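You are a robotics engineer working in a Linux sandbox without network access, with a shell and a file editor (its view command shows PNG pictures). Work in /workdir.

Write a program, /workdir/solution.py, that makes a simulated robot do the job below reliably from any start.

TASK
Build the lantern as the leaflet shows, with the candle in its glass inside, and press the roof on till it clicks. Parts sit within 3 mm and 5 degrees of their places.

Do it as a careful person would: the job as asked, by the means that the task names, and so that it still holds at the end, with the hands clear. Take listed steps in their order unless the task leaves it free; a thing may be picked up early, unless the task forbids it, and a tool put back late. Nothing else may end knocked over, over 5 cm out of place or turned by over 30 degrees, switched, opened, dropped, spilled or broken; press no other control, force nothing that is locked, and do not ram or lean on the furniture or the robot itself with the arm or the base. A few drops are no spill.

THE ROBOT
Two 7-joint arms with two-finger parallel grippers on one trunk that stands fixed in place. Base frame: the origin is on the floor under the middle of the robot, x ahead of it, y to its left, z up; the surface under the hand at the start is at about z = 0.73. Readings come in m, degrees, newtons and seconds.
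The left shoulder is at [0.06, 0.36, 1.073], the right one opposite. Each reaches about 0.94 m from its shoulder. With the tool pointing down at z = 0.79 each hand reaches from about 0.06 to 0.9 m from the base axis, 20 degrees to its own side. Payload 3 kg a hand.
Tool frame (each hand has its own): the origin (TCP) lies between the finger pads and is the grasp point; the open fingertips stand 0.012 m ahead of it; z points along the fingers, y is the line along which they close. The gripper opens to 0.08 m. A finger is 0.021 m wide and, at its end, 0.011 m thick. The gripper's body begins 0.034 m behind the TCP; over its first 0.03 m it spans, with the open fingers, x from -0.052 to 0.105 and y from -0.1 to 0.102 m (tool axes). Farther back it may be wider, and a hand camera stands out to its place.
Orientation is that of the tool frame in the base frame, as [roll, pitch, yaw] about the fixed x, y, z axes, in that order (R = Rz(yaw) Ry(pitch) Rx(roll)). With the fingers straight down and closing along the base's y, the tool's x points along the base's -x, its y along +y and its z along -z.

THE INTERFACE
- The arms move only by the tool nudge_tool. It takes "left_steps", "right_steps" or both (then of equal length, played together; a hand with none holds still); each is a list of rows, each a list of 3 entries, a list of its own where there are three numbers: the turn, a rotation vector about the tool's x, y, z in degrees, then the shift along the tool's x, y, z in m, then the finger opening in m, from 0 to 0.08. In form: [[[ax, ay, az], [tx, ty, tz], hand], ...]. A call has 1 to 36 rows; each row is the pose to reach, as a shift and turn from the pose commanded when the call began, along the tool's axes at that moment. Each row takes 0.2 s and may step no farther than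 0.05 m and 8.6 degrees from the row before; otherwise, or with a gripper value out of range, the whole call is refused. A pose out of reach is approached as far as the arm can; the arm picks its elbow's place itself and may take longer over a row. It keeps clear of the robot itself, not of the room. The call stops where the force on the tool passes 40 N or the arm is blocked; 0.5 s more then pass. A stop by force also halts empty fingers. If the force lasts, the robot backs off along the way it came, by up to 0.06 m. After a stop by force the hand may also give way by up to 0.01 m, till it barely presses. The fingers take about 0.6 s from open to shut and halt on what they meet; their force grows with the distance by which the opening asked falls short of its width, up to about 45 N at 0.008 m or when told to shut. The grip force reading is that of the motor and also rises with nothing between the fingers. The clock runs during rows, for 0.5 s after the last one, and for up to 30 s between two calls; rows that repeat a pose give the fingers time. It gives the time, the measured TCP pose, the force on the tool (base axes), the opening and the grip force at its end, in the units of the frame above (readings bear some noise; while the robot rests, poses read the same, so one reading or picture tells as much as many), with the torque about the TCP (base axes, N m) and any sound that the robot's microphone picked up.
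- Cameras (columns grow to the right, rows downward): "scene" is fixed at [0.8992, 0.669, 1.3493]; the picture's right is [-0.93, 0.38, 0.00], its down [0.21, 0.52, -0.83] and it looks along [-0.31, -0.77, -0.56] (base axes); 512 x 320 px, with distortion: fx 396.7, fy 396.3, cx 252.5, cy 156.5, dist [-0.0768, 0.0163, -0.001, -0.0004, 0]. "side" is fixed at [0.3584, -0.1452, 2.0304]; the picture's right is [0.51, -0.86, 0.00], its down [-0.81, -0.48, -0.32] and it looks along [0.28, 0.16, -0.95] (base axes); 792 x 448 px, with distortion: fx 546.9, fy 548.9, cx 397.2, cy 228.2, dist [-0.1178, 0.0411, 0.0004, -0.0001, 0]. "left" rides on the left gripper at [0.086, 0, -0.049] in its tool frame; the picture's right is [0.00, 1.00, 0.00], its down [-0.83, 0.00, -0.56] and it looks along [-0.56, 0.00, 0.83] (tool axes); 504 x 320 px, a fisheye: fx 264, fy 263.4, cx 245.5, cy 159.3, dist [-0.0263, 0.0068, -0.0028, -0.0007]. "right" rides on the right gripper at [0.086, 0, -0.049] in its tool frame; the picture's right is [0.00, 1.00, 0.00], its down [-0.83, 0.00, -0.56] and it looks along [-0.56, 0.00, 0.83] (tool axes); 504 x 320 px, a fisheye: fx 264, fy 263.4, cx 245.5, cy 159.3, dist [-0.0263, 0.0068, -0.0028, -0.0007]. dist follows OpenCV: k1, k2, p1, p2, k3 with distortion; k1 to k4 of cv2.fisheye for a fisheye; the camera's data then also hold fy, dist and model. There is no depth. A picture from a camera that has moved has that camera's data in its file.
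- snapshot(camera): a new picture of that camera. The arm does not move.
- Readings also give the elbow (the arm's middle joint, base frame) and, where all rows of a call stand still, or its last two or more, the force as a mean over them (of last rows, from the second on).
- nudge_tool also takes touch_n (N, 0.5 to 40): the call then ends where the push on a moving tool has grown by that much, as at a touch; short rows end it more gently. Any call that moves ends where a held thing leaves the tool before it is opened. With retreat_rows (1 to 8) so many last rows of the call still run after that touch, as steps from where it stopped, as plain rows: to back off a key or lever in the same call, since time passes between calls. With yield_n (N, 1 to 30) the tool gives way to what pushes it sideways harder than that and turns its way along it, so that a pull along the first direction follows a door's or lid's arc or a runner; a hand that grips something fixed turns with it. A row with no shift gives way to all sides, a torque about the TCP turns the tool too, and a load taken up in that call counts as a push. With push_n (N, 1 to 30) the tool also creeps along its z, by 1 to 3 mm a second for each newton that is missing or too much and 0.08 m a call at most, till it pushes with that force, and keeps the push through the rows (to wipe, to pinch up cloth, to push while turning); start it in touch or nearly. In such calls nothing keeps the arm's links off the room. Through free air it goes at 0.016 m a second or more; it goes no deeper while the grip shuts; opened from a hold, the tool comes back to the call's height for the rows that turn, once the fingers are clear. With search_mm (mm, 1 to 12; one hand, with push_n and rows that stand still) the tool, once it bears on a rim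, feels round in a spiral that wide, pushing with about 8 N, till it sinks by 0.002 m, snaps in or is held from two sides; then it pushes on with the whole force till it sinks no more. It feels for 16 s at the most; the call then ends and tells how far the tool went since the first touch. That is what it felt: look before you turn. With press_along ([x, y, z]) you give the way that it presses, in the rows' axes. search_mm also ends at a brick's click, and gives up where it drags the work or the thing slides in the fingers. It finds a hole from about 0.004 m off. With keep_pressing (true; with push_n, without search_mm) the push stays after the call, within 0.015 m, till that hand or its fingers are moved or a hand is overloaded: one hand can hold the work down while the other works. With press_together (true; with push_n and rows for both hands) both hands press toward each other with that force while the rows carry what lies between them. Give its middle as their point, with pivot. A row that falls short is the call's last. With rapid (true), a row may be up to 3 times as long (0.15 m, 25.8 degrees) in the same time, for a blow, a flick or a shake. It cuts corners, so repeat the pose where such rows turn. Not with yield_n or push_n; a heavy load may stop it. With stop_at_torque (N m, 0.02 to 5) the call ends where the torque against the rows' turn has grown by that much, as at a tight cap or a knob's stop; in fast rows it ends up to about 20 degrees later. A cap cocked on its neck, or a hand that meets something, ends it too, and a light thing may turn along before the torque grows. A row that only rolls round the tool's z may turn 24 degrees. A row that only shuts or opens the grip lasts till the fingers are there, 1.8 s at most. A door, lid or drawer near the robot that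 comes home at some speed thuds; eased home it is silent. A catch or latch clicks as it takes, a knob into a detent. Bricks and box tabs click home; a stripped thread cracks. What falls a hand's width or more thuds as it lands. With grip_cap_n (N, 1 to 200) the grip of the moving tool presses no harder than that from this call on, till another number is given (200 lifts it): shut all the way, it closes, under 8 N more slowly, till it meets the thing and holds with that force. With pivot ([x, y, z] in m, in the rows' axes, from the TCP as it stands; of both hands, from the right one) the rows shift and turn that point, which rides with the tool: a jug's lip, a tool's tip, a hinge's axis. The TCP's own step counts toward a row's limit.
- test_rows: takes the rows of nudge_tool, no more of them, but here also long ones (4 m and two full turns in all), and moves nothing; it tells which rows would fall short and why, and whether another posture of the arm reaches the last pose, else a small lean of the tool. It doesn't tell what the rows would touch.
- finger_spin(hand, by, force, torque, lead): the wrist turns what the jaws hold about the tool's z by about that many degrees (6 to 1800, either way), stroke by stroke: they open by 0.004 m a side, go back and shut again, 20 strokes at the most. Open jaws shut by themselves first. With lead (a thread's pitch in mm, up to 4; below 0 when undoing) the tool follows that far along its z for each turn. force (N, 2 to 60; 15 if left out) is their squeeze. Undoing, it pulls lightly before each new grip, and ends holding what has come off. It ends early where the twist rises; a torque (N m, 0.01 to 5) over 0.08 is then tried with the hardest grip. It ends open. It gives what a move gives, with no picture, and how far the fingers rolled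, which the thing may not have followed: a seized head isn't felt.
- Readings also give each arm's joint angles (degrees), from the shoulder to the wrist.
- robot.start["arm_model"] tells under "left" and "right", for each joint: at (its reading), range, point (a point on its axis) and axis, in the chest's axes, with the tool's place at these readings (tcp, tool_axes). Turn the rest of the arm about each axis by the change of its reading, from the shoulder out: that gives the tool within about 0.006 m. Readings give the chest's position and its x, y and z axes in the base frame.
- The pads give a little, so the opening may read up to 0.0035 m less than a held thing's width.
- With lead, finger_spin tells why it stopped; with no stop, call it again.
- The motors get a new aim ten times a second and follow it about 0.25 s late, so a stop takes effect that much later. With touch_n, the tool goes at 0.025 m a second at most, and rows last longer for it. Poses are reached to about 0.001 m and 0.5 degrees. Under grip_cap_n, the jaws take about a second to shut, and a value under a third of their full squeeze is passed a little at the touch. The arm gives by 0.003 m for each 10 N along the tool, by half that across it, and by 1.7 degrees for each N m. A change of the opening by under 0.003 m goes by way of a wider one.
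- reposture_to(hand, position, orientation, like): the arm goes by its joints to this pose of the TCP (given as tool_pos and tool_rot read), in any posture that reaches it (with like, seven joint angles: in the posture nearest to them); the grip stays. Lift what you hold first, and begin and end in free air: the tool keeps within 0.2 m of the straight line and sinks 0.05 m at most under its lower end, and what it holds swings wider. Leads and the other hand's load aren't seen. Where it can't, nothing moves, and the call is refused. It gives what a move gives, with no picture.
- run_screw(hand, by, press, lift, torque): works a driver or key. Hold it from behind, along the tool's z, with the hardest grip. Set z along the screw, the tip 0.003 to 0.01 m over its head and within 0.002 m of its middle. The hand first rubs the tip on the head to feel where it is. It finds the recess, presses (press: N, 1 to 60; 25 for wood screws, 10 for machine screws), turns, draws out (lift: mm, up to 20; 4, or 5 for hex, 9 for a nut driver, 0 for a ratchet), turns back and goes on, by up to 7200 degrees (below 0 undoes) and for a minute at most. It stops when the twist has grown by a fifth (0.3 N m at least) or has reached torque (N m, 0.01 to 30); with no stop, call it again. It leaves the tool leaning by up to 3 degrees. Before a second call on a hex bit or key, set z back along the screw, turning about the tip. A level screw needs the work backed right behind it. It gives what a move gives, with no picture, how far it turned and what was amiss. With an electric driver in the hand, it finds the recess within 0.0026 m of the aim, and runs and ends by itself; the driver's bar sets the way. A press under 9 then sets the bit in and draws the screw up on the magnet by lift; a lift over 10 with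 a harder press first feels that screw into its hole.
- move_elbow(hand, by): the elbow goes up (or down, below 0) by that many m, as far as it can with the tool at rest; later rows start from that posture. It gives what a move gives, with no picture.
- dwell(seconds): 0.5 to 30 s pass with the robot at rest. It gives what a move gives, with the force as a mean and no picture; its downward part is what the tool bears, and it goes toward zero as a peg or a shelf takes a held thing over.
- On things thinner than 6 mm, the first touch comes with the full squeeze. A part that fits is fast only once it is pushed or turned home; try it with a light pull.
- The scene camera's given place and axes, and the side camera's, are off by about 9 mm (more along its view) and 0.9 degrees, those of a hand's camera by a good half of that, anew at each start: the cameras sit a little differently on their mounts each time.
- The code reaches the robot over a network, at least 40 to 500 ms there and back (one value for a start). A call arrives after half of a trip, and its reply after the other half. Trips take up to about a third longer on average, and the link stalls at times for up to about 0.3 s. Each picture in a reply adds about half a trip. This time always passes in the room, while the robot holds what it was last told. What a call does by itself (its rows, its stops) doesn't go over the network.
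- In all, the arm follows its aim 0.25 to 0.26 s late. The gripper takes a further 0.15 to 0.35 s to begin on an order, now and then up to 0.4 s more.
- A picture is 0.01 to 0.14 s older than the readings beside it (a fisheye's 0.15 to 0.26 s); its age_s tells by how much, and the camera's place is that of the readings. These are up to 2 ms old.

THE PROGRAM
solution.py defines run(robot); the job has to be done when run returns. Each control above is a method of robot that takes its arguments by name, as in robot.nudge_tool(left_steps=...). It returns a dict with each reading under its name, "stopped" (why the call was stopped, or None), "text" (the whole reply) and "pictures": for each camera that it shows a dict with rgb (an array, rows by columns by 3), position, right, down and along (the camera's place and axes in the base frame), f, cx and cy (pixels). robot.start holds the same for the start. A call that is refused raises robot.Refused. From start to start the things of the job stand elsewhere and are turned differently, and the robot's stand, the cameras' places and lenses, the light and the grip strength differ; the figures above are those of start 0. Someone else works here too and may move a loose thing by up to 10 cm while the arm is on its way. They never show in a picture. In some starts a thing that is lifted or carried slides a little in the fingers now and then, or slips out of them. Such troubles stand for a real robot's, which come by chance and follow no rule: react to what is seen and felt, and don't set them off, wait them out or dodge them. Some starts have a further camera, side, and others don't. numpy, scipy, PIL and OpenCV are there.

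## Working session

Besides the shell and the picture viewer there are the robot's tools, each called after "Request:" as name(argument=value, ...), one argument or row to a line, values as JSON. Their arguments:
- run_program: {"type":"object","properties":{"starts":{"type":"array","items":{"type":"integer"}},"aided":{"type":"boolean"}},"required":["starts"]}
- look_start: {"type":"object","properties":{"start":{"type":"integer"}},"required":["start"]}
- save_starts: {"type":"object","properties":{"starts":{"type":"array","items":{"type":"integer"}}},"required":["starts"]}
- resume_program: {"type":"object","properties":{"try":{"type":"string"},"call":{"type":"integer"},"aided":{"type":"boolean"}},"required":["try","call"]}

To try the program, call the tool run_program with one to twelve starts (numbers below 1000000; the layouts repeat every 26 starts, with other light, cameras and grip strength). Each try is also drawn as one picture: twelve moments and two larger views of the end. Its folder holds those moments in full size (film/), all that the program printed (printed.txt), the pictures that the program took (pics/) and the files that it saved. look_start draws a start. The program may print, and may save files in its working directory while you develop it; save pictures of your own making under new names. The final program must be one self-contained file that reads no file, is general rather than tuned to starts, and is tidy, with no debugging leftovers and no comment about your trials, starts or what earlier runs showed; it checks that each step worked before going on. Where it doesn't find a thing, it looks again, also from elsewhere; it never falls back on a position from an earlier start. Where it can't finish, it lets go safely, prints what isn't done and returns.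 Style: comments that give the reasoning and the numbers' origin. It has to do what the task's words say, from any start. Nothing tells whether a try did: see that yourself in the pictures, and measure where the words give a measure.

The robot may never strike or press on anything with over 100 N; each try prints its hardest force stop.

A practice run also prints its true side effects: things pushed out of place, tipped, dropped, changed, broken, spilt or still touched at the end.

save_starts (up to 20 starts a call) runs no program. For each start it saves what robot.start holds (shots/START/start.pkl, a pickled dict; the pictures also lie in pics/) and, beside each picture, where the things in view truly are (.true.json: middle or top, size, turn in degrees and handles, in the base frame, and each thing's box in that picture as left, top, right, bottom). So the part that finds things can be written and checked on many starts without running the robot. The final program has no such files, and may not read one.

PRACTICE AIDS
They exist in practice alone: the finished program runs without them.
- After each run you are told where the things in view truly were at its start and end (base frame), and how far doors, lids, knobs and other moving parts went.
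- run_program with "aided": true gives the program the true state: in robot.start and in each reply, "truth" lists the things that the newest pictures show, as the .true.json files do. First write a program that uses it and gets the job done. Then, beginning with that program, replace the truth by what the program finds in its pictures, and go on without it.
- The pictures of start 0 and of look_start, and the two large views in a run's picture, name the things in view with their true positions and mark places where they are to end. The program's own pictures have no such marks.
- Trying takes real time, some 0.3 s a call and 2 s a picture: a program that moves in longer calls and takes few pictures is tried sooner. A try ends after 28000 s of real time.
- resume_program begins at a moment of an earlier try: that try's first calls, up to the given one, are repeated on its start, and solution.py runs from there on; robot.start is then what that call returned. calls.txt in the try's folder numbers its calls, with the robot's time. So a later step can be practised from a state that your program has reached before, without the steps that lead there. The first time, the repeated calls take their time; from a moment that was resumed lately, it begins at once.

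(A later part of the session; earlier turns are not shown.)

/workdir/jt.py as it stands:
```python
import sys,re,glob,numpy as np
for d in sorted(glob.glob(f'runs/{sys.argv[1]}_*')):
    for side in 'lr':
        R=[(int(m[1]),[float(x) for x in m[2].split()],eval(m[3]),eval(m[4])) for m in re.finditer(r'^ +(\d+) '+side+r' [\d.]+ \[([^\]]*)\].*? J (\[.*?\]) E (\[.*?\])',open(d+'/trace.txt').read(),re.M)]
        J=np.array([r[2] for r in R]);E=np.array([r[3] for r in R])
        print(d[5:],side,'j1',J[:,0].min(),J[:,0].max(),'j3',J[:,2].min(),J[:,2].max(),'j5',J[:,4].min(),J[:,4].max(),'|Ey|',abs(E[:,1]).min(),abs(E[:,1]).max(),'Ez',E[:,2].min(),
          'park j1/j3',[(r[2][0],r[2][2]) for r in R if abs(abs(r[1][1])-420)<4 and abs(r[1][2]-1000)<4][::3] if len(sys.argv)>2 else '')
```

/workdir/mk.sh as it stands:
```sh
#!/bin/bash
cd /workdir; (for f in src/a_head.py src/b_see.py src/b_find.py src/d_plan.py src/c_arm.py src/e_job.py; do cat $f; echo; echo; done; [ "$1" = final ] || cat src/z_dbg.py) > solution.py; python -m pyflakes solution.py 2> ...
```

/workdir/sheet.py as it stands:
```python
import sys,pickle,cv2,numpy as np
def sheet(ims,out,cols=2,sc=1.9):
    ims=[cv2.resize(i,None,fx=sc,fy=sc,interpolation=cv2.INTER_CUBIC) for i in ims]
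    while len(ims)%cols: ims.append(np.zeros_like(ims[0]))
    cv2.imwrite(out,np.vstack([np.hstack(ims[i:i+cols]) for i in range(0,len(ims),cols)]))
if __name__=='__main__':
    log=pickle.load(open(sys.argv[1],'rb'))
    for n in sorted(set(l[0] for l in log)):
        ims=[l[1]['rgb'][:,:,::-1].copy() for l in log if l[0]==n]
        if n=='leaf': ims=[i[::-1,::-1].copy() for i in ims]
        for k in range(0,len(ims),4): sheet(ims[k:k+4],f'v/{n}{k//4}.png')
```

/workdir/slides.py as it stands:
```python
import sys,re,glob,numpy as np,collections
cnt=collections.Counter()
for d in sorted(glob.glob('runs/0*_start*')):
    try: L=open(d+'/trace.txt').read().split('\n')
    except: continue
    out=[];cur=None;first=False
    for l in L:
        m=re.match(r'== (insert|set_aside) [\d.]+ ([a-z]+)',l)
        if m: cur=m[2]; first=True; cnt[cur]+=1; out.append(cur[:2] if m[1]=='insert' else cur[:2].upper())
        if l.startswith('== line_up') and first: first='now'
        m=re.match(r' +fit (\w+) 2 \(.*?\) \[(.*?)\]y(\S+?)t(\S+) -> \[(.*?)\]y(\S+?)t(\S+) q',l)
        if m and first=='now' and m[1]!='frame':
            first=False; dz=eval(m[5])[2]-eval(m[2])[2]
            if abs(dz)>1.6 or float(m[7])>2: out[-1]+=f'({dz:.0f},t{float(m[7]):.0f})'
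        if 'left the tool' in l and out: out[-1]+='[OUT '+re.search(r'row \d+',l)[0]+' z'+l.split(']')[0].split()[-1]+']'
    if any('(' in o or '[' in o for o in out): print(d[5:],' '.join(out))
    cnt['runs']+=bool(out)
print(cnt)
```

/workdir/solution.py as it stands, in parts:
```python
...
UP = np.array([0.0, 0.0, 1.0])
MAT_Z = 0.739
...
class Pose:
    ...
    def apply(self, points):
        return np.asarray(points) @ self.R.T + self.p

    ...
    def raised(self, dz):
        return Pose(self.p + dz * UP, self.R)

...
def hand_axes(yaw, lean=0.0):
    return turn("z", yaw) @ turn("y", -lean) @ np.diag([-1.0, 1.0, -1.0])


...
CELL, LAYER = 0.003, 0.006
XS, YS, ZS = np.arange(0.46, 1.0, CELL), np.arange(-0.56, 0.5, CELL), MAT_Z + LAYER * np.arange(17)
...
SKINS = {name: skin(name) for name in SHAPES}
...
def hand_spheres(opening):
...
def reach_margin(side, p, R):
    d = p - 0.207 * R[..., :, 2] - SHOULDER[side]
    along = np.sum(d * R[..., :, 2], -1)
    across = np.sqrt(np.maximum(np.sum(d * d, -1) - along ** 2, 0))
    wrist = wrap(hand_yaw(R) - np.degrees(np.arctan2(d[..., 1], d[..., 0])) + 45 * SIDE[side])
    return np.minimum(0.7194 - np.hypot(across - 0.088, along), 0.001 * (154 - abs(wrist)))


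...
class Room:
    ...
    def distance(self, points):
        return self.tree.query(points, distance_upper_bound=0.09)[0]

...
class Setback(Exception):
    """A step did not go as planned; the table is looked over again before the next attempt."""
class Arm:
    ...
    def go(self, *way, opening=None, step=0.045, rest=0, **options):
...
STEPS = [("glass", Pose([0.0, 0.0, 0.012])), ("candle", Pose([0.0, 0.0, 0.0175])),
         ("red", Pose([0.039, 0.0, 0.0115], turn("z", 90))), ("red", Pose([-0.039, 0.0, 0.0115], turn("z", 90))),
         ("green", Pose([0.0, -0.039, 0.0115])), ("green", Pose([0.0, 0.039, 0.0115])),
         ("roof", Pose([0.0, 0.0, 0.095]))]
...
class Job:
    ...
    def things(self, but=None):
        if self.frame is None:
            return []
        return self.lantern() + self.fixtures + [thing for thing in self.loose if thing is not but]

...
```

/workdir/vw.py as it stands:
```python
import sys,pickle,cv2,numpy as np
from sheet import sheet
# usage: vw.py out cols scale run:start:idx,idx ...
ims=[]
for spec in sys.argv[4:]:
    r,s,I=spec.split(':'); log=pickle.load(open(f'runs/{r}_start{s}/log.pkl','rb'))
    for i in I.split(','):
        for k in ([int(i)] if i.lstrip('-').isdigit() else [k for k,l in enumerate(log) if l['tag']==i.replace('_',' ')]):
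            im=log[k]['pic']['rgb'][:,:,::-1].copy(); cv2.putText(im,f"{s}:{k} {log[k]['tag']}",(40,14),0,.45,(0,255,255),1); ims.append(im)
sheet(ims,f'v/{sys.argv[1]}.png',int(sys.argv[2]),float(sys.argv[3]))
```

Request:
run_program(
  starts=[1,2,3,16,17,19,21,33],
  aided=true,
)

```text
start 1: the program ran to its end; ended at 606 s after 353 calls; force stops 0; side effects: none; picture: runs/024_start1/film.png
truly, at the start (base frame, m): amber votive glass middle [0.7, -0.199, 0.759], turned 40.0 degrees; striped votive candle middle [0.832, 0.007, 0.77], turned -44.0 degrees; lantern pane middle [0.765, 0.317, 0.783], turned 0.0 degrees; lantern pane middle [0.765, 0.217, 0.783], turned 0.0 degrees; lantern pane middle [0.765, 0.267, 0.783], turned 0.0 degrees; lantern pane middle [0.765, 0.167, 0.783], turned 0.0 degrees; lantern roof middle [0.819, -0.21, 0.77], turned 136.0 degrees; lantern frame middle [0.73, 0.03, 0.79], turned -90.0 degrees; lantern board middle [0.785, 0.03, 0.743], turned -90.0 degrees
truly, at the end (base frame, m): amber votive glass middle [0.73, 0.031, 0.771], turned 41.0 degrees; striped votive candle middle [0.73, 0.031, 0.787], turned -55.0 degrees; lantern pane middle [0.768, 0.031, 0.795], turned -90.0 degrees; lantern pane middle [0.729, -0.008, 0.795], turned 0.0 degrees; lantern pane middle [0.69, 0.031, 0.795], turned -90.0 degrees; lantern pane middle [0.728, 0.07, 0.795], turned 0.0 degrees; lantern roof middle [0.729, 0.031, 0.865], turned 90.0 degrees
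  > 88 slide_frame left s9.1 pick y-0 l0 put y-0 [-30.0,0.0,0.0]y0.0t0.0
  > 104 set_aside candle[832.2,6.9,739.0]y0.5t0.0 left s4.0 pick y171 l20 put y135 [775.0,-95.0,739.0]y0.0t0.0
  unwind 121 left [ -8. -12.   0. 144.   0.  49. -12.] [-12. -12.   4. 144.   1.  48.  -8.] [ 501.  420. 1000.]
  > 157 slide_frame left s15.0 pick y-1 l0 put y-0 [30.0,-0.0,-0.0]y0.0t0.0
The lantern is built and its roof has clicked on.
t 606.3 cpu 108

start 2: the program ran to its end; ended at 488 s after 307 calls; force stops 0; side effects: none; picture: runs/024_start2/film.png
truly, at the start (base frame, m): amber votive glass middle [0.809, -0.023, 0.759], turned 24.0 degrees; striped votive candle middle [0.642, -0.151, 0.77], turned -64.0 degrees; lantern pane middle [0.715, 0.267, 0.783], turned 0.0 degrees; lantern pane middle [0.715, 0.167, 0.783], turned 0.0 degrees; lantern pane middle [0.715, 0.217, 0.783], turned 0.0 degrees; lantern pane middle [0.715, 0.117, 0.783], turned 0.0 degrees; lantern roof middle [0.789, -0.224, 0.77], turned -144.0 degrees; lantern frame middle [0.68, -0.02, 0.79], turned -90.0 degrees; lantern board middle [0.735, -0.02, 0.743], turned -90.0 degrees
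truly, at the end (base frame, m): amber votive glass middle [0.68, -0.02, 0.771], turned -21.0 degrees; striped votive candle middle [0.679, -0.02, 0.787], turned -113.0 degrees; lantern pane middle [0.719, -0.019, 0.795], turned -90.0 degrees; lantern pane middle [0.68, -0.06, 0.795], turned 0.0 degrees; lantern pane middle [0.641, -0.02, 0.795], turned -90.0 degrees; lantern pane middle [0.679, 0.019, 0.795], turned 0.0 degrees; lantern roof middle [0.68, -0.02, 0.865], turned 180.0 degrees
  > 51 set_aside glass[808.8,-23.1,739.0]y-0.4t0.0 right s7.1 pick y180 l15 put y150 [805.0,-80.0,739.0]y0.0t0.0
The lantern is built and its roof has clicked on.
t 487.7 cpu 74

start 3: the program ran to its end; ended at 507 s after 313 calls; force stops 0; side effects: none; picture: runs/024_start3/film.png
truly, at the start (base frame, m): amber votive glass middle [0.592, -0.158, 0.759], turned -54.0 degrees; striped votive candle middle [0.794, -0.093, 0.77], turned 70.0 degrees; lantern pane middle [0.715, 0.267, 0.783], turned 0.0 degrees; lantern pane middle [0.715, 0.167, 0.783], turned 0.0 degrees; lantern pane middle [0.715, 0.217, 0.783], turned 0.0 degrees; lantern pane middle [0.715, 0.117, 0.783], turned 0.0 degrees; lantern roof middle [0.728, -0.258, 0.77], turned -112.0 degrees; lantern frame middle [0.68, -0.02, 0.79], turned -90.0 degrees; lantern board middle [0.735, -0.02, 0.743], turned -90.0 degrees
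truly, at the end (base frame, m): amber votive glass middle [0.68, -0.021, 0.771], turned -66.0 degrees; striped votive candle middle [0.679, -0.02, 0.787], turned 67.0 degrees; lantern pane middle [0.719, -0.021, 0.795], turned -90.0 degrees; lantern pane middle [0.681, -0.059, 0.795], turned 0.0 degrees; lantern pane middle [0.641, -0.02, 0.795], turned -90.0 degrees; lantern pane middle [0.679, 0.018, 0.795], turned 0.0 degrees; lantern roof middle [0.68, -0.02, 0.865], turned -90.0 degrees
The lantern is built and its roof has clicked on.
t 507.3 cpu 68

start 16: the program ran to its end; ended at 564 s after 337 calls; force stops 0; side effects: none; picture: runs/024_start16/film.png
truly, at the start (base frame, m): amber votive glass middle [0.784, 0.066, 0.759], turned -173.0 degrees; striped votive candle middle [0.748, -0.136, 0.77], turned -110.0 degrees; lantern pane middle [0.715, 0.267, 0.783], turned 0.0 degrees; lantern pane middle [0.715, 0.167, 0.783], turned 0.0 degrees; lantern pane middle [0.715, 0.217, 0.783], turned 0.0 degrees; lantern pane middle [0.715, 0.117, 0.783], turned 0.0 degrees; lantern roof middle [0.824, -0.258, 0.77], turned 9.0 degrees; lantern frame middle [0.68, -0.02, 0.79], turned -90.0 degrees; lantern board middle [0.735, -0.02, 0.743], turned -90.0 degrees
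truly, at the end (base frame, m): amber votive glass middle [0.679, -0.02, 0.771], turned -87.0 degrees; striped votive candle middle [0.68, -0.019, 0.787], turned -34.0 degrees; lantern pane middle [0.719, -0.019, 0.795], turned -89.0 degrees; lantern pane middle [0.681, -0.059, 0.795], turned 1.0 degrees; lantern pane middle [0.64, -0.021, 0.795], turned -89.0 degrees; lantern pane middle [0.679, 0.019, 0.795], turned 1.0 degrees; lantern roof middle [0.68, -0.02, 0.865], turned 2.0 degrees
  > 51 slide_frame left s12.0 pick y-0 l0 put y-0 [-15.0,-26.0,0.0]y0.0t0.0
  > 142 slide_frame left s15.0 pick y0 l0 put y-0 [15.0,26.0,-0.0]y0.0t0.0
The lantern is built and its roof has clicked on.
t 564.4 cpu 94

start 17: the program ran to its end; ended at 687 s after 370 calls; force stops 0; side effects: none; picture: runs/024_start17/film.png
truly, at the start (base frame, m): amber votive glass middle [0.812, -0.258, 0.759], turned -131.0 degrees; striped votive candle middle [0.659, -0.305, 0.77], turned 141.0 degrees; lantern pane middle [0.715, 0.267, 0.783], turned 0.0 degrees; lantern pane middle [0.715, 0.167, 0.783], turned 0.0 degrees; lantern pane middle [0.715, 0.217, 0.783], turned 0.0 degrees; lantern pane middle [0.715, 0.117, 0.783], turned 0.0 degrees; lantern roof middle [0.819, -0.087, 0.77], turned 174.0 degrees; lantern frame middle [0.68, -0.02, 0.79], turned -90.0 degrees
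truly, at the end (base frame, m): amber votive glass middle [0.68, -0.02, 0.771], turned -135.0 degrees; striped votive candle middle [0.68, -0.019, 0.787], turned 144.0 degrees; lantern pane middle [0.718, -0.021, 0.795], turned -90.0 degrees; lantern pane middle [0.68, -0.06, 0.795], turned 0.0 degrees; lantern pane middle [0.64, -0.02, 0.795], turned -90.0 degrees; lantern pane middle [0.68, 0.018, 0.795], turned 0.0 degrees; lantern roof middle [0.68, -0.02, 0.865], turned 180.0 degrees
  @ 55 Looking again: the glass is no longer where it was
  ! 135 stopped in row 7 (right hand): the held thing left the tool; the commanded pose is now the measured one
  @ 135 Looking again: the part has slipped from the right hand
The lantern is built and its roof has clicked on.
t 686.7 cpu 105

start 19: the program ran to its end; ended at 558 s after 336 calls; force stops 0; side effects: none; picture: runs/024_start19/film.png
truly, at the start (base frame, m): amber votive glass middle [0.617, -0.025, 0.756], turned -78.0 degrees; striped votive candle middle [0.638, -0.135, 0.77], turned -144.0 degrees; lantern pane middle [0.765, 0.217, 0.783], turned 0.0 degrees; lantern pane middle [0.765, 0.117, 0.783], turned 0.0 degrees; lantern pane middle [0.765, 0.167, 0.783], turned 0.0 degrees; lantern pane middle [0.765, 0.067, 0.783], turned 0.0 degrees; lantern roof middle [0.879, -0.087, 0.77], turned -77.0 degrees; lantern frame middle [0.73, -0.07, 0.79], turned -90.0 degrees
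truly, at the end (base frame, m): amber votive glass middle [0.73, -0.07, 0.771], turned -76.0 degrees; striped votive candle middle [0.73, -0.07, 0.787], turned 27.0 degrees; lantern pane middle [0.769, -0.071, 0.795], turned -90.0 degrees; lantern pane middle [0.729, -0.11, 0.795], turned 0.0 degrees; lantern pane middle [0.691, -0.07, 0.795], turned -90.0 degrees; lantern pane middle [0.729, -0.032, 0.795], turned 0.0 degrees; lantern roof middle [0.73, -0.07, 0.865], turned 180.0 degrees
  ! 97 stopped in row 10 (right hand): the held thing left the tool; the commanded pose is now the measured one
  @ 97 Looking again: the part has slipped from the right hand
  unwind 102 right [  24.   17.    0.  106.    0.   58. -143.] [  17.   18.    5.  106.   -2.   57. -148.] [ 645. -131. 1000.]
  unwind 173 right [ -8. -12.   0. 144.   0.  49.  -3.] [ -7. -12.  -1. 144.  -0.  49.  -8.] [ 500. -420. 1000.]
The lantern is built and its roof has clicked on.
t 557.6 cpu 81

start 21: the program ran to its end; ended at 605 s after 336 calls; force stops 0; side effects: none; picture: runs/024_start21/film.png
truly, at the start (base frame, m): amber votive glass middle [0.728, -0.067, 0.759], turned -117.0 degrees; striped votive candle middle [0.725, -0.162, 0.77], turned 18.0 degrees; lantern pane middle [0.765, 0.317, 0.783], turned 0.0 degrees; lantern pane middle [0.765, 0.217, 0.783], turned 0.0 degrees; lantern pane middle [0.765, 0.267, 0.783], turned 0.0 degrees; lantern pane middle [0.765, 0.167, 0.783], turned 0.0 degrees; lantern roof middle [0.826, -0.232, 0.77], turned -74.0 degrees; lantern frame middle [0.73, 0.03, 0.79], turned -90.0 degrees; lantern board middle [0.785, 0.03, 0.743], turned -90.0 degrees
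truly, at the end (base frame, m): amber votive glass middle [0.73, 0.03, 0.771], turned -121.0 degrees; striped votive candle middle [0.73, 0.03, 0.787], turned 14.0 degrees; lantern pane middle [0.691, 0.031, 0.795], turned -90.0 degrees; lantern pane middle [0.73, -0.009, 0.795], turned 0.0 degrees; lantern pane middle [0.768, 0.03, 0.795], turned -90.0 degrees; lantern pane middle [0.73, 0.069, 0.795], turned 0.0 degrees; lantern roof middle [0.73, 0.03, 0.865], turned -90.0 degrees
  unwind 54 left [ -8. -12.   0. 144.   0.  49. -14.] [-13. -12.   6. 144.   2.  49.  -9.] [ 500.  420. 1000.]
  @ 57 Looking again: the glass is no longer where it was
The lantern is built and its roof has clicked on.
t 605.3 cpu 116

start 33: the program ran to its end; ended at 658 s after 374 calls; force stops 0; side effects: none; picture: runs/024_start33/film.png
truly, at the start (base frame, m): amber votive glass middle [0.651, -0.226, 0.759], turned 146.0 degrees; striped votive candle middle [0.778, -0.196, 0.77], turned 135.0 degrees; lantern pane middle [0.715, 0.317, 0.783], turned 0.0 degrees; lantern pane middle [0.715, 0.217, 0.783], turned 0.0 degrees; lantern pane middle [0.715, 0.267, 0.783], turned 0.0 degrees; lantern pane middle [0.715, 0.167, 0.783], turned 0.0 degrees; lantern roof middle [0.837, 0.002, 0.77], turned -9.0 degrees; lantern frame middle [0.68, 0.03, 0.79], turned -90.0 degrees; lantern board middle [0.735, 0.03, 0.743], turned -90.0 degrees
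truly, at the end (base frame, m): amber votive glass middle [0.68, 0.029, 0.771], turned 140.0 degrees; striped votive candle middle [0.68, 0.029, 0.787], turned 135.0 degrees; lantern pane middle [0.719, 0.03, 0.795], turned -90.0 degrees; lantern pane middle [0.68, -0.009, 0.795], turned 0.0 degrees; lantern pane middle [0.641, 0.03, 0.795], turned -90.0 degrees; lantern pane middle [0.679, 0.068, 0.795], turned 0.0 degrees; lantern roof middle [0.68, 0.03, 0.865], turned 0.0 degrees
  @ 55 Looking again: the glass is no longer where it was
  ! 308 stopped in row 7 (right hand): the held thing left the tool; the commanded pose is now the measured one
  @ 308 Looking again: the part has slipped from the right hand
The lantern is built and its roof has clicked on.
t 657.5 cpu 101
```

```bash
cd /workdir && python jt.py 024; python slides.py | grep ^024; grep -hE "fit (red|green) 1 \(0.3, 3" runs/024*/trace.txt | sed 's/.* q/q/; s/ 0.[0-9]s//' | tr '\n' ' '
```

```text
024_start1 l j1 -28 26 j3 -8 45 j5 -51 22 |Ey| 229 382 Ez 1055 park j1/j3 
024_start1 r j1 -9 35 j3 -15 19 j5 -16 19 |Ey| 192 381 Ez 1138 park j1/j3 
024_start16 l j1 -6 30 j3 -9 29 j5 -24 19 |Ey| 204 375 Ez 1107 park j1/j3 
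024_start16 r j1 -16 35 j3 -8 20 j5 -16 20 |Ey| 220 372 Ez 1141 park j1/j3 
024_start17 l j1 -20 30 j3 -9 29 j5 -22 23 |Ey| 202 385 Ez 1176 park j1/j3 
024_start17 r j1 -12 34 j3 -8 21 j5 -16 22 |Ey| 222 383 Ez 1129 park j1/j3 
024_start19 l j1 -18 36 j3 -9 32 j5 -22 17 |Ey| 170 383 Ez 1094 park j1/j3 
024_start19 r j1 -31 30 j3 -22 60 j5 -51 22 |Ey| 218 412 Ez 1068 park j1/j3 
024_start2 l j1 -21 29 j3 -8 32 j5 -28 23 |Ey| 217 377 Ez 1172 park j1/j3 
024_start2 r j1 -6 38 j3 -15 21 j5 -34 16 |Ey| 215 385 Ez 1075 park j1/j3 
024_start21 l j1 -51 27 j3 -8 44 j5 -38 21 |Ey| 217 401 Ez 1150 park j1/j3 
024_start21 r j1 -7 35 j3 -13 18 j5 -16 19 |Ey| 194 378 Ez 1148 park j1/j3 
024_start3 l j1 0 41 j3 -12 25 j5 -19 19 |Ey| 151 378 Ez 1173 park j1/j3 
024_start3 r j1 -11 34 j3 -8 20 j5 -15 22 |Ey| 222 376 Ez 1120 park j1/j3 
024_start33 l j1 -19 27 j3 -9 30 j5 -25 24 |Ey| 234 385 Ez 1200 park j1/j3 
024_start33 r j1 -7 40 j3 -11 17 j5 -13 20 |Ey| 196 377 Ez 1088 park j1/j3 
024_start1 gl CA ca re re gr(-5,t1) gr ro
024_start17 gl gl ca[OUT row 7 z911.7] ca re(-6,t0) re gr gr(-16,t0) ro
024_start19 gl ca[OUT row 10 z919.8] ca re(-5,t0) re gr gr ro
024_start2 GL gl ca re(-6,t0) re gr gr(-2,t0) ro
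024_start21 gl gl ca re(-6,t0) re(-4,t0) gr gr ro
024_start3 gl ca re(-6,t0) re gr gr ro
024_start33 gl gl ca re re(-3,t0) gr gr(-6,t1) ro[OUT row 7 z911.9] ro
q0.70 err [0.2 0.1 0.5] q0.81 err [-0.1  0.1  0.5] q0.66 err [ 0.5 -0.2  0.5] q0.78 err [ 0.5 -0.   0.5] q0.67 err [0.2 0.5 0.5] q0.76 err [0.1 0.2 0.5] q0.70 err [0.4 0.  0.5] q0.78 err [0.2 0.1 0.5] q0.85 err [ 0.3 -0.1  0.5] q0.69 err [0.4 0.  0.5] q0.76 err [ 0.2 -0.3  0.5] q0.73 err [ 0.1 -0.2  0.5] q0.74 err [ 0.1 -0.2  0.5] q0.76 err [-0.   0.2  0.5] q0.73 err [ 0.2 -0.1  0.5] q0.47 err [0.2 0.3 0.5] q0.80 err [0.1 0.1 0.5] q0.68 err [-0.   0.3  0.5] q0.64 err [ 0.2 -0.1  0.5] q0.77 err [ 0.1 -0.3  0.5] q0.88 err [ 0.1 -0.1  0.5] q0.66 err [0.3 0.3 0.5] q0.87 err [ 0.3 -0.3  0.5] q0.85 err [ 0.3 -0.   0.5] q0.82 err [0.1 0.1 0.5] q0.69 err [-0.   0.2  0.5] q0.64 err [ 0.2 -0.   0.5] q0.65 err [0.1 0.1 0.5] q0.78 err [0.1 0.1 0.5] q0.78 err [-0.   0.2  0.5] q0.71 err [ 0.3 -0.   0.5] q0.68 err [ 0.4 -0.3  0.5] 
```

```bash
cd /workdir && cat > src/z_tip.py <<'E'
_carry2 = Job.carry
def _c2(self, arm, name, held, goal):
    if name in _TIP:
        _TIP.remove(name); rng = np.random.default_rng(int(arm.robot.start['pictures']['scene']['rgb'].sum()) + len(_TIP) + _SEED)
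        room = self.room(self.things()); sp = hand_spheres(0.07); P = arm.aim.p
        for _ in range(3000):
            q = Pose([P[0] + rng.uniform(-.05, .05), P[1] + rng.uniform(-.05, .05), MAT_Z + _H[name]], hand_axes(rng.uniform(-180, 180), -_LEAN[name]))
            c = q.apply(sp[:, :3]); pts = (q @ held).apply(SKINS[name]); ij = np.rint((pts.mean(0)[:2] - [XS[0], YS[0]]) / CELL).astype(int)
            if min(reach_margin(arm.side, q.p + h * UP, q.R) for h in (0, .12)) > 0.02 and (np.minimum(room.distance(c), c[:, 2] - MAT_Z) - sp[:, 3]).min() > 0.006 and room.distance(pts).min() > 0.015 and self.mat[ij[0] - 10, ij[1]]: break
        else: return _carry2(self, arm, name, held, goal)
        _carry2(self, arm, name, held, q)
        arm.go(opening=0.07, rest=3); arm.load = None
        arm.go(arm.aim.raised(0.08))
        raise Setback('tipped')
    return _carry2(self, arm, name, held, goal)
Job.carry = _c2
_H, _LEAN = dict(glass=0.05, candle=0.05, roof=0.1), dict(glass=72, candle=55, roof=70)
E
./mk.sh && cat src/z_tip.py >> solution.py && cat >> solution.py <<'E'
_SEED, _TIP = 1, ['glass', 'candle']
STEPS[:] = STEPS[:2]
E
```

```text
1117 solution.py
```

Request:
run_program(
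  starts=[0,3,5,10,12,22],
  aided=true,
)

```text
start 0: the program ran to its end; ended at 792 s after 338 calls; force stops 0; side effects: none; picture: runs/025_start0/film.png
truly, at the start (base frame, m): amber votive glass middle [0.796, 0.071, 0.759], turned -148.0 degrees; striped votive candle middle [0.611, -0.236, 0.77], turned 78.0 degrees; lantern pane middle [0.715, 0.267, 0.783], turned 0.0 degrees; lantern pane middle [0.715, 0.167, 0.783], turned 0.0 degrees; lantern pane middle [0.715, 0.217, 0.783], turned 0.0 degrees; lantern pane middle [0.715, 0.117, 0.783], turned 0.0 degrees; lantern roof middle [0.827, -0.123, 0.77], turned -173.0 degrees; lantern frame middle [0.68, -0.02, 0.79], turned -90.0 degrees; lantern board middle [0.735, -0.02, 0.743], turned -90.0 degrees
truly, at the end (base frame, m): amber votive glass middle [0.78, 0.029, 0.759], turned 16.0 degrees; striped votive candle middle [0.611, -0.236, 0.77], turned 78.0 degrees; lantern pane middle [0.715, 0.267, 0.783], turned 0.0 degrees; lantern pane middle [0.715, 0.167, 0.783], turned 0.0 degrees; lantern pane middle [0.715, 0.217, 0.783], turned 0.0 degrees; lantern pane middle [0.715, 0.118, 0.783], turned 0.0 degrees; lantern roof middle [0.827, -0.123, 0.77], turned -173.0 degrees
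  @ 54 Looking again: the glass is no longer where it was
  > 79 set_aside glass[830.6,13.1,739.0]y0.7t0.0 left s6.2 pick y161 l20 put y70 [775.0,85.0,739.0]y0.0t0.0
  @ 99 Looking again: the glass is no longer where it was
  @ 136 Looking again: the glass is not to be seen
  > 162 set_aside glass[776.4,84.0,745.6]y0.3t20.0 left s7.5 pick y-78 l19 put y-65 [775.0,85.0,739.0]y0.0t0.0
  @ 172 Looking again: the hand met something on its way to the glass
  > 210 set_aside glass[773.2,85.0,748.5]y19.4t27.5 left s4.2 pick y-174 l20 put y70 [775.0,85.0,739.0]y0.0t0.0
  @ 220 Looking again: the hand met something on its way to the glass
  @ 257 Looking again: the glass is not to be seen
  > 283 set_aside glass[773.9,84.3,747.7]y-0.7t25.6 left s0.7 pick y1 l17 put y-115 [775.0,25.0,739.0]y0.0t0.0
  @ 305 Looking again: the glass is no longer where it was
  @ 337 Looking again: the hand met something on its way to the glass
Not in place: glass, candle
t 792.0 cpu 313

start 3: the program ran to its end; ended at 1210 s after 538 calls; force stops 1, the hardest at 40 N; side effects: none; picture: runs/025_start3/film.png
truly, at the start (base frame, m): amber votive glass middle [0.592, -0.158, 0.759], turned -54.0 degrees; striped votive candle middle [0.794, -0.093, 0.77], turned 70.0 degrees; lantern pane middle [0.715, 0.267, 0.783], turned 0.0 degrees; lantern pane middle [0.715, 0.167, 0.783], turned 0.0 degrees; lantern pane middle [0.715, 0.217, 0.783], turned 0.0 degrees; lantern pane middle [0.715, 0.117, 0.783], turned 0.0 degrees; lantern roof middle [0.728, -0.258, 0.77], turned -112.0 degrees; lantern frame middle [0.68, -0.02, 0.79], turned -90.0 degrees; lantern board middle [0.735, -0.02, 0.743], turned -90.0 degrees
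truly, at the end (base frame, m): amber votive glass middle [0.68, -0.021, 0.771], turned -57.0 degrees; striped votive candle middle [0.773, -0.184, 0.756], turned -90.0 degrees; lantern pane middle [0.715, 0.267, 0.783], turned 0.0 degrees; lantern pane middle [0.715, 0.167, 0.783], turned 0.0 degrees; lantern pane middle [0.715, 0.217, 0.783], turned 0.0 degrees; lantern pane middle [0.715, 0.117, 0.783], turned 0.0 degrees; lantern roof middle [0.747, -0.266, 0.77], turned -112.0 degrees
  @ 54 Looking again: the glass is no longer where it was
  ! 95 stopped in row 22 (right hand): the force on the tool passed its limit at 40 N (the readings are from after th
  @ 95 Looking again: the right arm ran into something
  @ 188 Looking again: tipped
  > 226 set_aside candle[754.7,-106.9,756.7]y133.2t89.8 right s4.4 pick y97 l30 put y-80 [775.0,-110.0,739.0]y0.0t0.0
  @ 232 Looking again: the hand met something on its way to the candle
  unwind 235 right [ -8. -12.   0. 143.   0.  50. -14.] [-14. -12.   6. 144.   2.  48.  -9.] [ 500. -420. 1000.]
  unwind 250 left [ -8. -12.   0. 144.   0.  48.  -3.] [ -6. -12.  -1. 144.   0.  48.  -8.] [ 500.  420. 1000.]
  > 274 set_aside candle[754.8,-106.8,756.3]y129.6t89.6 right s3.9 pick y97 l2 put y-0 [805.0,-185.0,756.0]y180.0t90.0
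  > 291 set_aside candle[805.0,-185.0,756.0]y180.0t90.0 right s5.2 pick y-0 l30 put y-85 [805.0,-185.0,739.0]y0.0t0.0
  @ 302 Looking again: the hand met something on its way to the candle
  > 340 set_aside candle[803.7,-183.3,756.2]y-92.6t89.2 right s4.2 pick y1 l2 put y-0 [775.0,-200.0,756.0]y180.0t90.0
  @ 346 Looking again: the hand met something on its way to the candle
  > 384 set_aside candle[803.8,-183.4,756.1]y-155.5t89.1 right s4.2 pick y-180 l1 put y180 [775.0,-200.0,756.0]y180.0t90.0
  @ 390 Looking again: the hand met something on its way to the candle
  > 428 set_aside candle[803.6,-183.3,756.7]y29.4t89.5 right s3.6 pick y-180 l25 put y180 [775.0,-200.0,756.0]y180.0t90.0
  @ 439 Looking again: the hand met something on its way to the candle
  unwind 442 right [ -6. -13.   0. 143.   0.  50. -10.] [ -9. -12.   1. 144.   0.  48.  -8.] [ 500. -420. 1000.]
  > 479 set_aside candle[803.8,-183.2,756.4]y-14.2t89.4 right s2.0 pick y-179 l49 put y-0 [805.0,-185.0,739.0]y0.0t0.0
  @ 487 Looking again: the hand met something on its way to the candle
  unwind 504 left [ -8. -12.   0. 144.   0.  49.  -3.] [ -6. -12.  -1. 144.  -1.  49.  -7.] [ 500.  420. 1000.]
  > 528 slide_frame 
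  > 528 set_aside candle[803.8,-183.3,756.5]y58.3t89.5 right s-3.6 pick y0 l2 put y90 [820.0,-185.0,756.0]y-90.0t90.0
  @ 537 Looking again: the hand met something on its way to the candle
Not in place: candle
t 1210.0 cpu 482

start 5: the program ran to its end; ended at 1656 s after 837 calls; force stops 0; side effects: none; picture: runs/025_start5/film.png
truly, at the start (base frame, m): amber votive glass middle [0.637, -0.32, 0.759], turned 177.0 degrees; striped votive candle middle [0.845, -0.25, 0.77], turned -1.0 degrees; lantern pane middle [0.715, 0.267, 0.783], turned 0.0 degrees; lantern pane middle [0.715, 0.167, 0.783], turned 0.0 degrees; lantern pane middle [0.715, 0.217, 0.783], turned 0.0 degrees; lantern pane middle [0.715, 0.117, 0.783], turned 0.0 degrees; lantern roof middle [0.823, 0.003, 0.77], turned 96.0 degrees; lantern frame middle [0.68, -0.02, 0.79], turned -90.0 degrees; lantern board middle [0.735, -0.02, 0.743], turned -90.0 degrees; lantern leaflet middle [1.032, -0.034, 0.863], turned -90.0 degrees
truly, at the end (base frame, m): amber votive glass middle [0.681, -0.019, 0.771], turned -41.0 degrees; striped votive candle middle [0.771, -0.324, 0.77], turned -56.0 degrees; lantern pane middle [0.715, 0.267, 0.783], turned 0.0 degrees; lantern pane middle [0.715, 0.167, 0.783], turned 0.0 degrees; lantern pane middle [0.715, 0.217, 0.783], turned 0.0 degrees; lantern pane middle [0.715, 0.117, 0.783], turned 0.0 degrees; lantern roof middle [0.823, 0.003, 0.77], turned 96.0 degrees
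  @ 63 Looking again: tipped
  > 101 set_aside glass[681.6,-295.0,760.9]y146.8t89.4 right s8.4 pick y-57 l29 put y-55 [685.0,-290.0,739.0]y0.0t0.0
  @ 158 Looking again: tipped
  unwind 161 right [ -8. -12.   0. 144.   0.  49.  -2.] [ -4. -12.  -4. 144.  -1.  48.  -7.] [ 500. -420. 1000.]
  > 198 set_aside candle[888.8,-262.1,755.3]y165.8t88.4 right s4.7 pick y-25 l28 put y140 [820.0,-260.0,739.0]y0.0t0.0
  @ 276 Looking again: the candle does not go in
  @ 381 Looking again: the candle does not go in
  @ 420 Looking again: the candle is no longer where it was
  @ 512 Looking again: the candle does not go in
  @ 606 Looking again: the candle does not go in
  @ 723 Looking again: the candle does not go in
  @ 829 Looking again: the candle does not go in
Not in place: candle
t 1656.2 cpu 252

start 10: the program ran to its end; ended at 2255 s after 1179 calls; force stops 0; side effects: none; picture: runs/025_start10/film.png
truly, at the start (base frame, m): amber votive glass middle [0.769, -0.098, 0.759], turned 176.0 degrees; striped votive candle middle [0.617, -0.246, 0.77], turned 70.0 degrees; lantern pane middle [0.715, 0.267, 0.783], turned 0.0 degrees; lantern pane middle [0.715, 0.167, 0.783], turned 0.0 degrees; lantern pane middle [0.715, 0.217, 0.783], turned 0.0 degrees; lantern pane middle [0.715, 0.117, 0.783], turned 0.0 degrees; lantern roof middle [0.826, -0.261, 0.77], turned -125.0 degrees; lantern frame middle [0.68, -0.02, 0.79], turned -90.0 degrees; lantern board middle [0.735, -0.02, 0.743], turned -90.0 degrees
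truly, at the end (base frame, m): amber votive glass middle [0.64, -0.02, 0.771], turned 43.0 degrees; striped votive candle middle [0.626, -0.246, 0.77], turned -123.0 degrees; lantern pane middle [0.715, 0.267, 0.783], turned 0.0 degrees; lantern pane middle [0.715, 0.167, 0.783], turned 0.0 degrees; lantern pane middle [0.715, 0.217, 0.783], turned 0.0 degrees; lantern pane middle [0.715, 0.117, 0.783], turned 0.0 degrees; lantern roof middle [0.826, -0.261, 0.77], turned -125.0 degrees
  ! 59 stopped in row 3 (right hand): the held thing left the tool; the commanded pose is now the measured one
  @ 59 Looking again: the part has slipped from the right hand
  ! 97 stopped in row 9 (right hand): the held thing left the tool; the commanded pose is now the measured one
  @ 97 Looking again: the part has slipped from the right hand
  > 137 slide_frame left s11.8 pick y-0 l0 put y-0 [-42.0,0.0,0.0]y0.0t0.0
  > 152 set_aside glass[816.1,-43.6,760.6]y-51.7t88.9 right s8.0 pick y51 l5 put y-0 [820.0,-185.0,761.0]y180.0t90.0
  > 167 set_aside glass[820.0,-185.0,761.0]y180.0t90.0 right s8.9 pick y-0 l30 put y165 [805.0,-185.0,739.0]y0.0t0.0
  @ 170 Looking again: the glass is no longer where it was
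  > 208 set_aside glass[814.4,-106.7,760.8]y-113.3t89.3 right s8.3 pick y8 l1 put y-0 [820.0,-185.0,761.0]y180.0t90.0
  > 220 set_aside glass[820.0,-185.0,761.0]y180.0t90.0 right s8.9 pick y-0 l30 put y165 [805.0,-185.0,739.0]y0.0t0.0
  @ 223 Looking again: the glass is no longer where it was
  > 261 set_aside glass[817.6,-83.5,760.3]y-110.7t89.1 right s8.2 pick y-175 l4 put y180 [820.0,-185.0,761.0]y180.0t90.0
  > 276 set_aside glass[820.0,-185.0,761.0]y180.0t90.0 right s8.9 pick y-0 l30 put y165 [805.0,-185.0,739.0]y0.0t0.0
  @ 279 Looking again: the glass is no longer where it was
  unwind 282 right [ -8. -12.   0. 144.   0.  49.  -1.] [ -6. -12.  -2. 144.  -1.  48.  -7.] [ 500. -420. 1000.]
  > 319 set_aside glass[824.5,-156.7,761.1]y-110.1t89.7 right s8.8 pick y6 l30 put y170 [805.0,-170.0,739.0]y0.0t0.0
  @ 338 Looking again: the glass is no longer where it was
  @ 434 Looking again: tipped
  unwind 450 left [ -8. -12.   0. 144.   0.  48.  -3.] [ -4. -12.  -4. 144.  -1.  49.  -7.] [ 500.  420. 1000.]
  > 474 set_aside candle[611.2,-248.5,758.0]y47.9t92.8 right s4.3 pick y-58 l3 put y-0 [625.0,-245.0,756.0]y0.0t90.0
  > 486 set_aside candle[625.0,-245.0,756.0]y0.0t90.0 right s3.2 pick y180 l30 put y-25 [625.0,-245.0,739.0]y0.0t0.0
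  @ 570 Looking again: the candle does not go in
  @ 673 Looking again: the candle does not go in
  @ 778 Looking again: the candle does not go in
  @ 873 Looking again: the candle does not go in
  unwind 881 right [ -8. -12.   0. 143.   0.  49.  -3.] [ -6. -12.  -2. 144.  -0.  49.  -8.] [ 500. -421. 1000.]
  @ 979 Looking again: the candle does not go in
  @ 1076 Looking again: the candle does not go in
  @ 1173 Looking again: the candle does not go in
Not in place: candle
t 2254.4 cpu 568

start 12: the program ran to its end; ended at 660 s after 292 calls; force stops 1, the hardest at 40 N; side effects: none; picture: runs/025_start12/film.png
truly, at the start (base frame, m): amber votive glass middle [0.695, -0.131, 0.759], turned 139.0 degrees; striped votive candle middle [0.801, -0.089, 0.77], turned -134.0 degrees; lantern pane middle [0.715, 0.267, 0.783], turned 0.0 degrees; lantern pane middle [0.715, 0.167, 0.783], turned 0.0 degrees; lantern pane middle [0.715, 0.217, 0.783], turned 0.0 degrees; lantern pane middle [0.715, 0.117, 0.783], turned 0.0 degrees; lantern roof middle [0.803, -0.266, 0.77], turned -110.0 degrees; lantern frame middle [0.68, -0.02, 0.79], turned -90.0 degrees; lantern board middle [0.735, -0.02, 0.743], turned -90.0 degrees
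truly, at the end (base frame, m): amber votive glass middle [0.68, -0.02, 0.771], turned 41.0 degrees; striped votive candle middle [0.68, -0.02, 0.787], turned -24.0 degrees; lantern pane middle [0.715, 0.267, 0.783], turned 0.0 degrees; lantern pane middle [0.715, 0.167, 0.783], turned 0.0 degrees; lantern pane middle [0.715, 0.217, 0.783], turned 0.0 degrees; lantern pane middle [0.715, 0.117, 0.783], turned 0.0 degrees; lantern roof middle [0.803, -0.273, 0.77], turned -111.0 degrees
  ! 65 stopped in row 34 (right hand): the force on the tool passed its limit at 40 N (the readings are from after th
  @ 65 Looking again: the right arm ran into something
  @ 145 Looking again: tipped
  > 183 set_aside candle[751.6,-108.6,756.1]y-13.2t89.0 right s4.7 pick y97 l29 put y-80 [775.0,-110.0,739.0]y0.0t0.0
  @ 189 Looking again: the hand met something on its way to the candle
  unwind 192 right [ -8. -12.   0. 143.   0.  49. -14.] [-13. -12.   6. 144.   2.  49.  -9.] [ 500. -419. 1000.]
  > 229 set_aside candle[751.5,-108.6,756.5]y49.4t89.4 right s3.9 pick y97 l2 put y-0 [700.0,-185.0,756.0]y180.0t90.0
  > 243 set_aside candle[700.0,-185.0,756.0]y180.0t90.0 right s5.2 pick y-0 l30 put y-55 [700.0,-185.0,739.0]y0.0t0.0
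The lantern is built and its roof has clicked on.
t 659.9 cpu 194

start 22: the program ran to its end; ended at 367 s after 207 calls; force stops 0; side effects: none; picture: runs/025_start22/film.png
truly, at the start (base frame, m): amber votive glass middle [0.589, -0.03, 0.759], turned 93.0 degrees; striped votive candle middle [0.783, 0.045, 0.77], turned -27.0 degrees; lantern pane middle [0.715, 0.367, 0.783], turned 0.0 degrees; lantern pane middle [0.715, 0.267, 0.783], turned 0.0 degrees; lantern pane middle [0.715, 0.317, 0.783], turned 0.0 degrees; lantern pane middle [0.715, 0.217, 0.783], turned 0.0 degrees; lantern roof middle [0.722, -0.19, 0.77], turned 0.0 degrees; lantern frame middle [0.68, 0.08, 0.79], turned -90.0 degrees; lantern board middle [0.735, 0.08, 0.743], turned -90.0 degrees
truly, at the end (base frame, m): amber votive glass middle [0.68, 0.08, 0.771], turned 113.0 degrees; striped votive candle middle [0.68, 0.079, 0.787], turned -7.0 degrees; lantern pane middle [0.715, 0.367, 0.783], turned 0.0 degrees; lantern pane middle [0.715, 0.267, 0.783], turned 0.0 degrees; lantern pane middle [0.715, 0.317, 0.783], turned 0.0 degrees; lantern pane middle [0.715, 0.217, 0.783], turned 0.0 degrees; lantern roof middle [0.722, -0.19, 0.77], turned 0.0 degrees
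  ! 63 left hand out of reach, approached as far as the arm can: row 2 (row 2: joint 5 at its end (1 is at the should
  @ 63 Looking again: the left arm fell short
  @ 100 Looking again: the glass is no longer where it was
  unwind 115 left [ -8. -12.   0. 144.   0.  48. -13.] [-12. -12.   4. 144.   1.  48.  -8.] [ 500.  420. 1000.]
The lantern is built and its roof has clicked on.
t 367.2 cpu 50
```

```bash
cd /workdir && grep -E "fit glass 1[0-9] |glass\[[0-9,-]*\]y-?[0-9]*t" runs/025_start5/trace.txt | sed -n 1,22p | sed 's/ F \[.*E \[[^]]*\]//' | cut -c1-170; grep -n "shot" runs/025_start5/trace.txt | sed -n 24,32p | cut -c1-80; python vw.py a 3 0.85 025:5:25,26,27,28,29,33
```

```text
glass[637,-320,759]y177t0 candle[845,-250,770]y-1t0 pane[715,267,783]y0t2 pane[715,167,783]y0t2 pane[715,217,783]y0t2 pane[715,117,783]y0t2 roof[823,3,770]y96t0 frame[680
   fit glass 16 (4, 4, 4, 6, 6, 6) [637.0,-320.0,739.0]y0.0t0.0 -> [637.7,-320.9,738.2]y-0.6t1.7 q0.67 err [ 0.3 -0.5 -0.8] 1.9s
   fit glass 16 (3, 3, 3, 6, 6, 4) [637.7,-320.9,738.2]y-0.6t1.7 -> [637.9,-321.2,738.1]y-1.1t2.2 q0.67 err [ 0.4 -0.7 -0.9] 1.8s
   fit glass 16 (2, 2, 0.1, 0.01, 0.01, 2) [636.9,-320.2,739.0]y-1.1t0.0 -> [636.9,-320.1,739.0]y-1.2t0.0 q0.64 err [-0.1 -0.1 -0. ] 1.3s
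      60 r 125.5 [ 636.5 -320.3  798.7]  glass[637,-320,780]y177t0
      61 r 130.6 [ 668.7 -284.   789.7]  glass[660,-269,784]y117t72
      62 r 132.7 [ 668.1 -283.8  788.7]  glass[670,-277,761]y33t90
   fit glass 12 (3, 3, 3, 6, 6, 4) [681.1,-294.9,761.2]y99.3t89.7 -> [681.6,-295.0,760.9]y101.1t89.5 q0.59 err [ 0.7 -1.2  0.1] 0.6s
   fit glass 12 (3, 3, 3, 6, 6, 4) [681.2,-294.8,761.2]y144.8t89.6 -> [681.6,-295.0,760.9]y146.8t89.4 q0.60 err [ 0.7 -1.2  0.1] 0.7s
   fit glass 12 (3, 3, 3, 6, 6, 4) [681.0,-294.9,761.3]y113.5t89.9 -> [681.6,-295.0,760.9]y115.6t89.5 q0.58 err [ 0.7 -1.3  0.1] 0.7s
   fit glass 12 (3, 3, 3, 6, 6, 4) [681.2,-294.8,761.3]y157.3t89.6 -> [681.6,-295.0,760.8]y156.3t89.3 q0.59 err [ 0.7 -1.2  0.1] 0.6s
      108 r 273.6 [ 665.9 -272.4  761. ]  glass[669,-277,761]y32t90
      109 r 275.1 [ 665.7 -272.4  783.1]  glass[669,-277,783]y32t90
      110 r 280.2 [ 685.6 -290.7  790.9]  glass[685,-290,785]y-41t180
      111 r 283.3 [ 684.4 -289.5  765. ] ["stopped in row 11 (right hand): the force on the tool changed by as much as was asked; the commanded pose now lies on the row's
      120 r 302.5 [ 682.5 -288.8  798.7]  glass[683,-289,781]y-41t180
      121 r 307.7 [680.3 -19.9 909. ]  glass[681,-20,889]y-43t180
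      124 l 311.3 [ 559.2  172.  1064.7]  glass[681,-20,888]y-43t180
      130 r 324.8 [677.1 -19.  813. ]  glass[678,-19,793]y-43t180
      131 r 326.0 [677.8 -20.1 812.8]  glass[679,-20,793]y-43t180
      132 r 327.3 [676.4 -19.3 813.8]  glass[677,-19,794]y-43t179
      133 r 328.6 [676.5 -19.6 812.3]  glass[677,-20,792]y-42t180
103:    shot 23 right 
106:    shot 24 right 
172:    shot 25 right 
175:    shot 26 right 
178:    shot 27 right 
181:    shot 28 right 
190:    shot 29 right 
206:    shot 30 right 
219:    shot 31 left 
```

View /workdir/v/a.png

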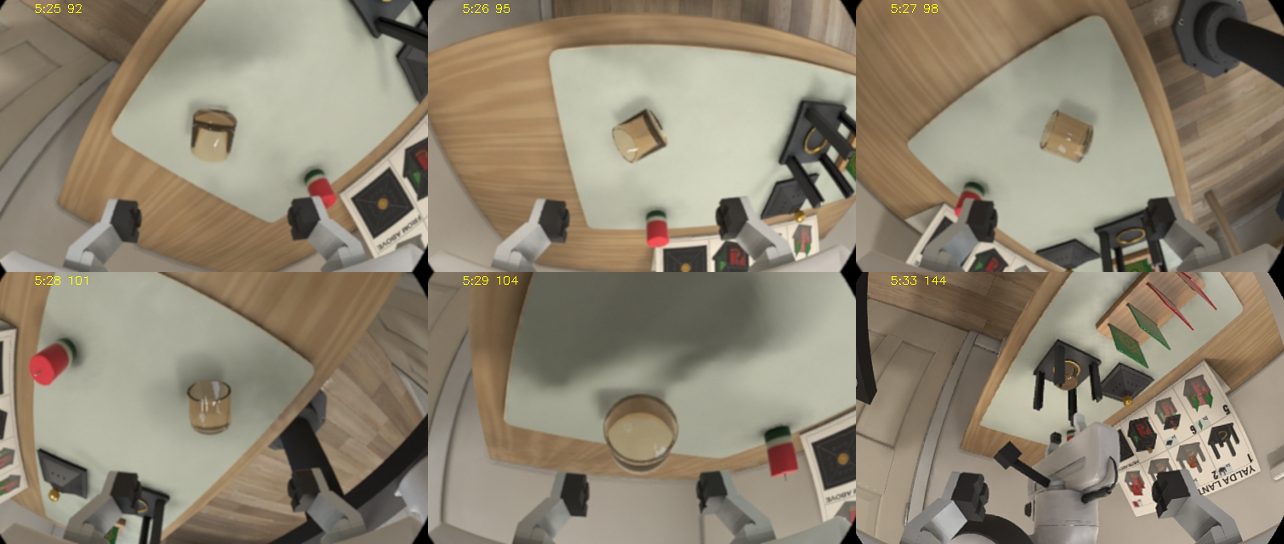

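```bash
cd /workdir && cat off.py t12.py; ls runs | grep -E "^0(19|20|22|25)" | tr '\n' ' '
```

```text
import os; os.environ['OMP_NUM_THREADS']='1'; os.environ['OPENBLAS_NUM_THREADS']='1'
exec(open('src/a_head.py').read()+open('src/b_see.py').read()+open('src/b_find.py').read()+open('src/d_plan.py').read())
import pickle,glob,sys,time
from sheet import sheet
np.set_printoptions(suppress=True,linewidth=200,precision=2)
class Eye:
    def __init__(s): s.mount=MOUNT; s.cast=None
def load(d):
    log=pickle.load(open(d+'/log.pkl','rb')); E={s:Eye() for s in SIDE}; V=[]
    for l in log:
        p,R,w=l['tools'][l['side']]; o=l['tools'][{'left':'right','right':'left'}[l['side']]]; v=View(E[l['side']],l['pic'],Pose(p,R),hand_outline(Pose(p,R),w)[:-1]+(hand_outline(Pose(*o[:2]),o[2]) if abs(o[0][1])<.2 else [])); v.tag=l['tag']; v.truth=l.get('truth'); v.side=l['side']; v.tools=l['tools']; V.append(v)
    return E,V
def tp(t): return Pose([t['centre'][0],t['centre'][1],t['centre'][2]-t['size'][2]/2],turn('z',t['yaw']))
def truth(v,n): return [tp(t) for t in v.truth if t['name'].endswith(n)]
def bodies(*L): return [(c,p.apply(b)) for n,p in L for c,b in SHAPES[n]]
def draw(v,L,others=[],sc=3,box=None,fingers=False):
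    im=cv2.resize(v.lens['rgb'][:,:,::-1],None,fx=sc,fy=sc,interpolation=cv2.INTER_CUBIC)
    U=[]
    for n,p in L:
        for c,P,N in contour(n,p,v,others):
            u,w,_=v.pixels(P-v.pose.p); U+=list(zip(u,w))
            for a,b in zip(u,w): cv2.circle(im,(int(((a+.5)*sc-.5)*16),int(((b+.5)*sc-.5)*16)),16,(255,255,0),-1,shift=4)
    if fingers:
        for f in v.hands:
            u,w,_=v.pixels(outline(f,v.pose.p)[0]-v.pose.p); cv2.polylines(im,[(np.c_[u,w]*sc).astype(np.int32)],True,(255,0,255),1)
    if box:
        c=np.mean(U,0) if U else (250,160); x=int(np.clip(c[0]-box/2,0,504-box))*sc; y=int(np.clip(c[1]-box/2,0,320-box))*sc; im=im[y:y+box*sc,x:x+box*sc].copy()
    return im
def calib(E,V,F):
    return fit('frame',F,[v for v in V if v.tag=='calib'],[],(8,8,.1,.01,.01,5),eyes=list(E.values()))
def mstr(e):
    d=MOUNT.inverse()@e.mount; return f"{d.p*1e3} {Rotation.from_matrix(d.R).as_rotvec(degrees=True)}"
def calib(E,V,F):
    return fit('frame',F,[v for v in V if v.tag in('calib','survey')],[],(8,8,.1,.01,.01,5),eyes=list(E.values()))
def loadc(d):
    E,V=load(d); m,G=pickle.load(open(d+'/cal.pkl','rb'))
    for s in E: E[s].mount=Pose(**m[s])
    return E,V,Pose(**G)
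def tag(V,t): return [v for v in V if v.tag==t]
def nearest(L,p): return min(L,key=lambda q:np.linalg.norm(q.p-p))
exec(open('off.py').read()+open('src/c_arm.py').read()+open('src/e_job.py').read())
class M(Job):
    def overview(s,a): return s.V
    def close_ups(s,p): return []
    def polish(s,t,v): t.q=Job.polish(s,t,v); return t.q
for d in sys.argv[2:]:
    E,V,F=loadc('runs/'+d); m=M.__new__(M); m.frame=m.home=F; m.built=[];m.fixtures=[];m.blocked=[]; m.V=V[-8:]; t0=time.time(); m.survey(0)
    T=list({t['name'] + str(np.round(t['centre'], 2)): t for l in m.V for t in l.truth}.values()); out=[]
    for th in m.loose:
        n='pane' if th.name in('red','green') else th.name; h=dict(glass=.02,candle=.0305,roof=.031,pane=.0445)[n]; c=th.pose.apply([0,0,h])
        t=min((t for t in T if t['name'].endswith(n)),key=lambda t:np.linalg.norm(c-t['centre'])); out.append(f"{th.name} q{th.q:.2f} e{np.linalg.norm(c-t['centre'])*1e3:.0f} t{th.pose.tilt:.0f}/{t['tilt']:.0f}")
    print(d,round(time.time()-t0),' | '.join(out),flush=True)
019_start0 019_start10 019_start12 019_start13 019_start3 019_start4 020_start0 020_start10 020_start12 020_start14 020_start15 020_start17 020_start3 020_start4 022_start1 022_start18 022_start2 022_start23 025_start0 025_start10 025_start12 025_start22 025_start3 025_start5 
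```

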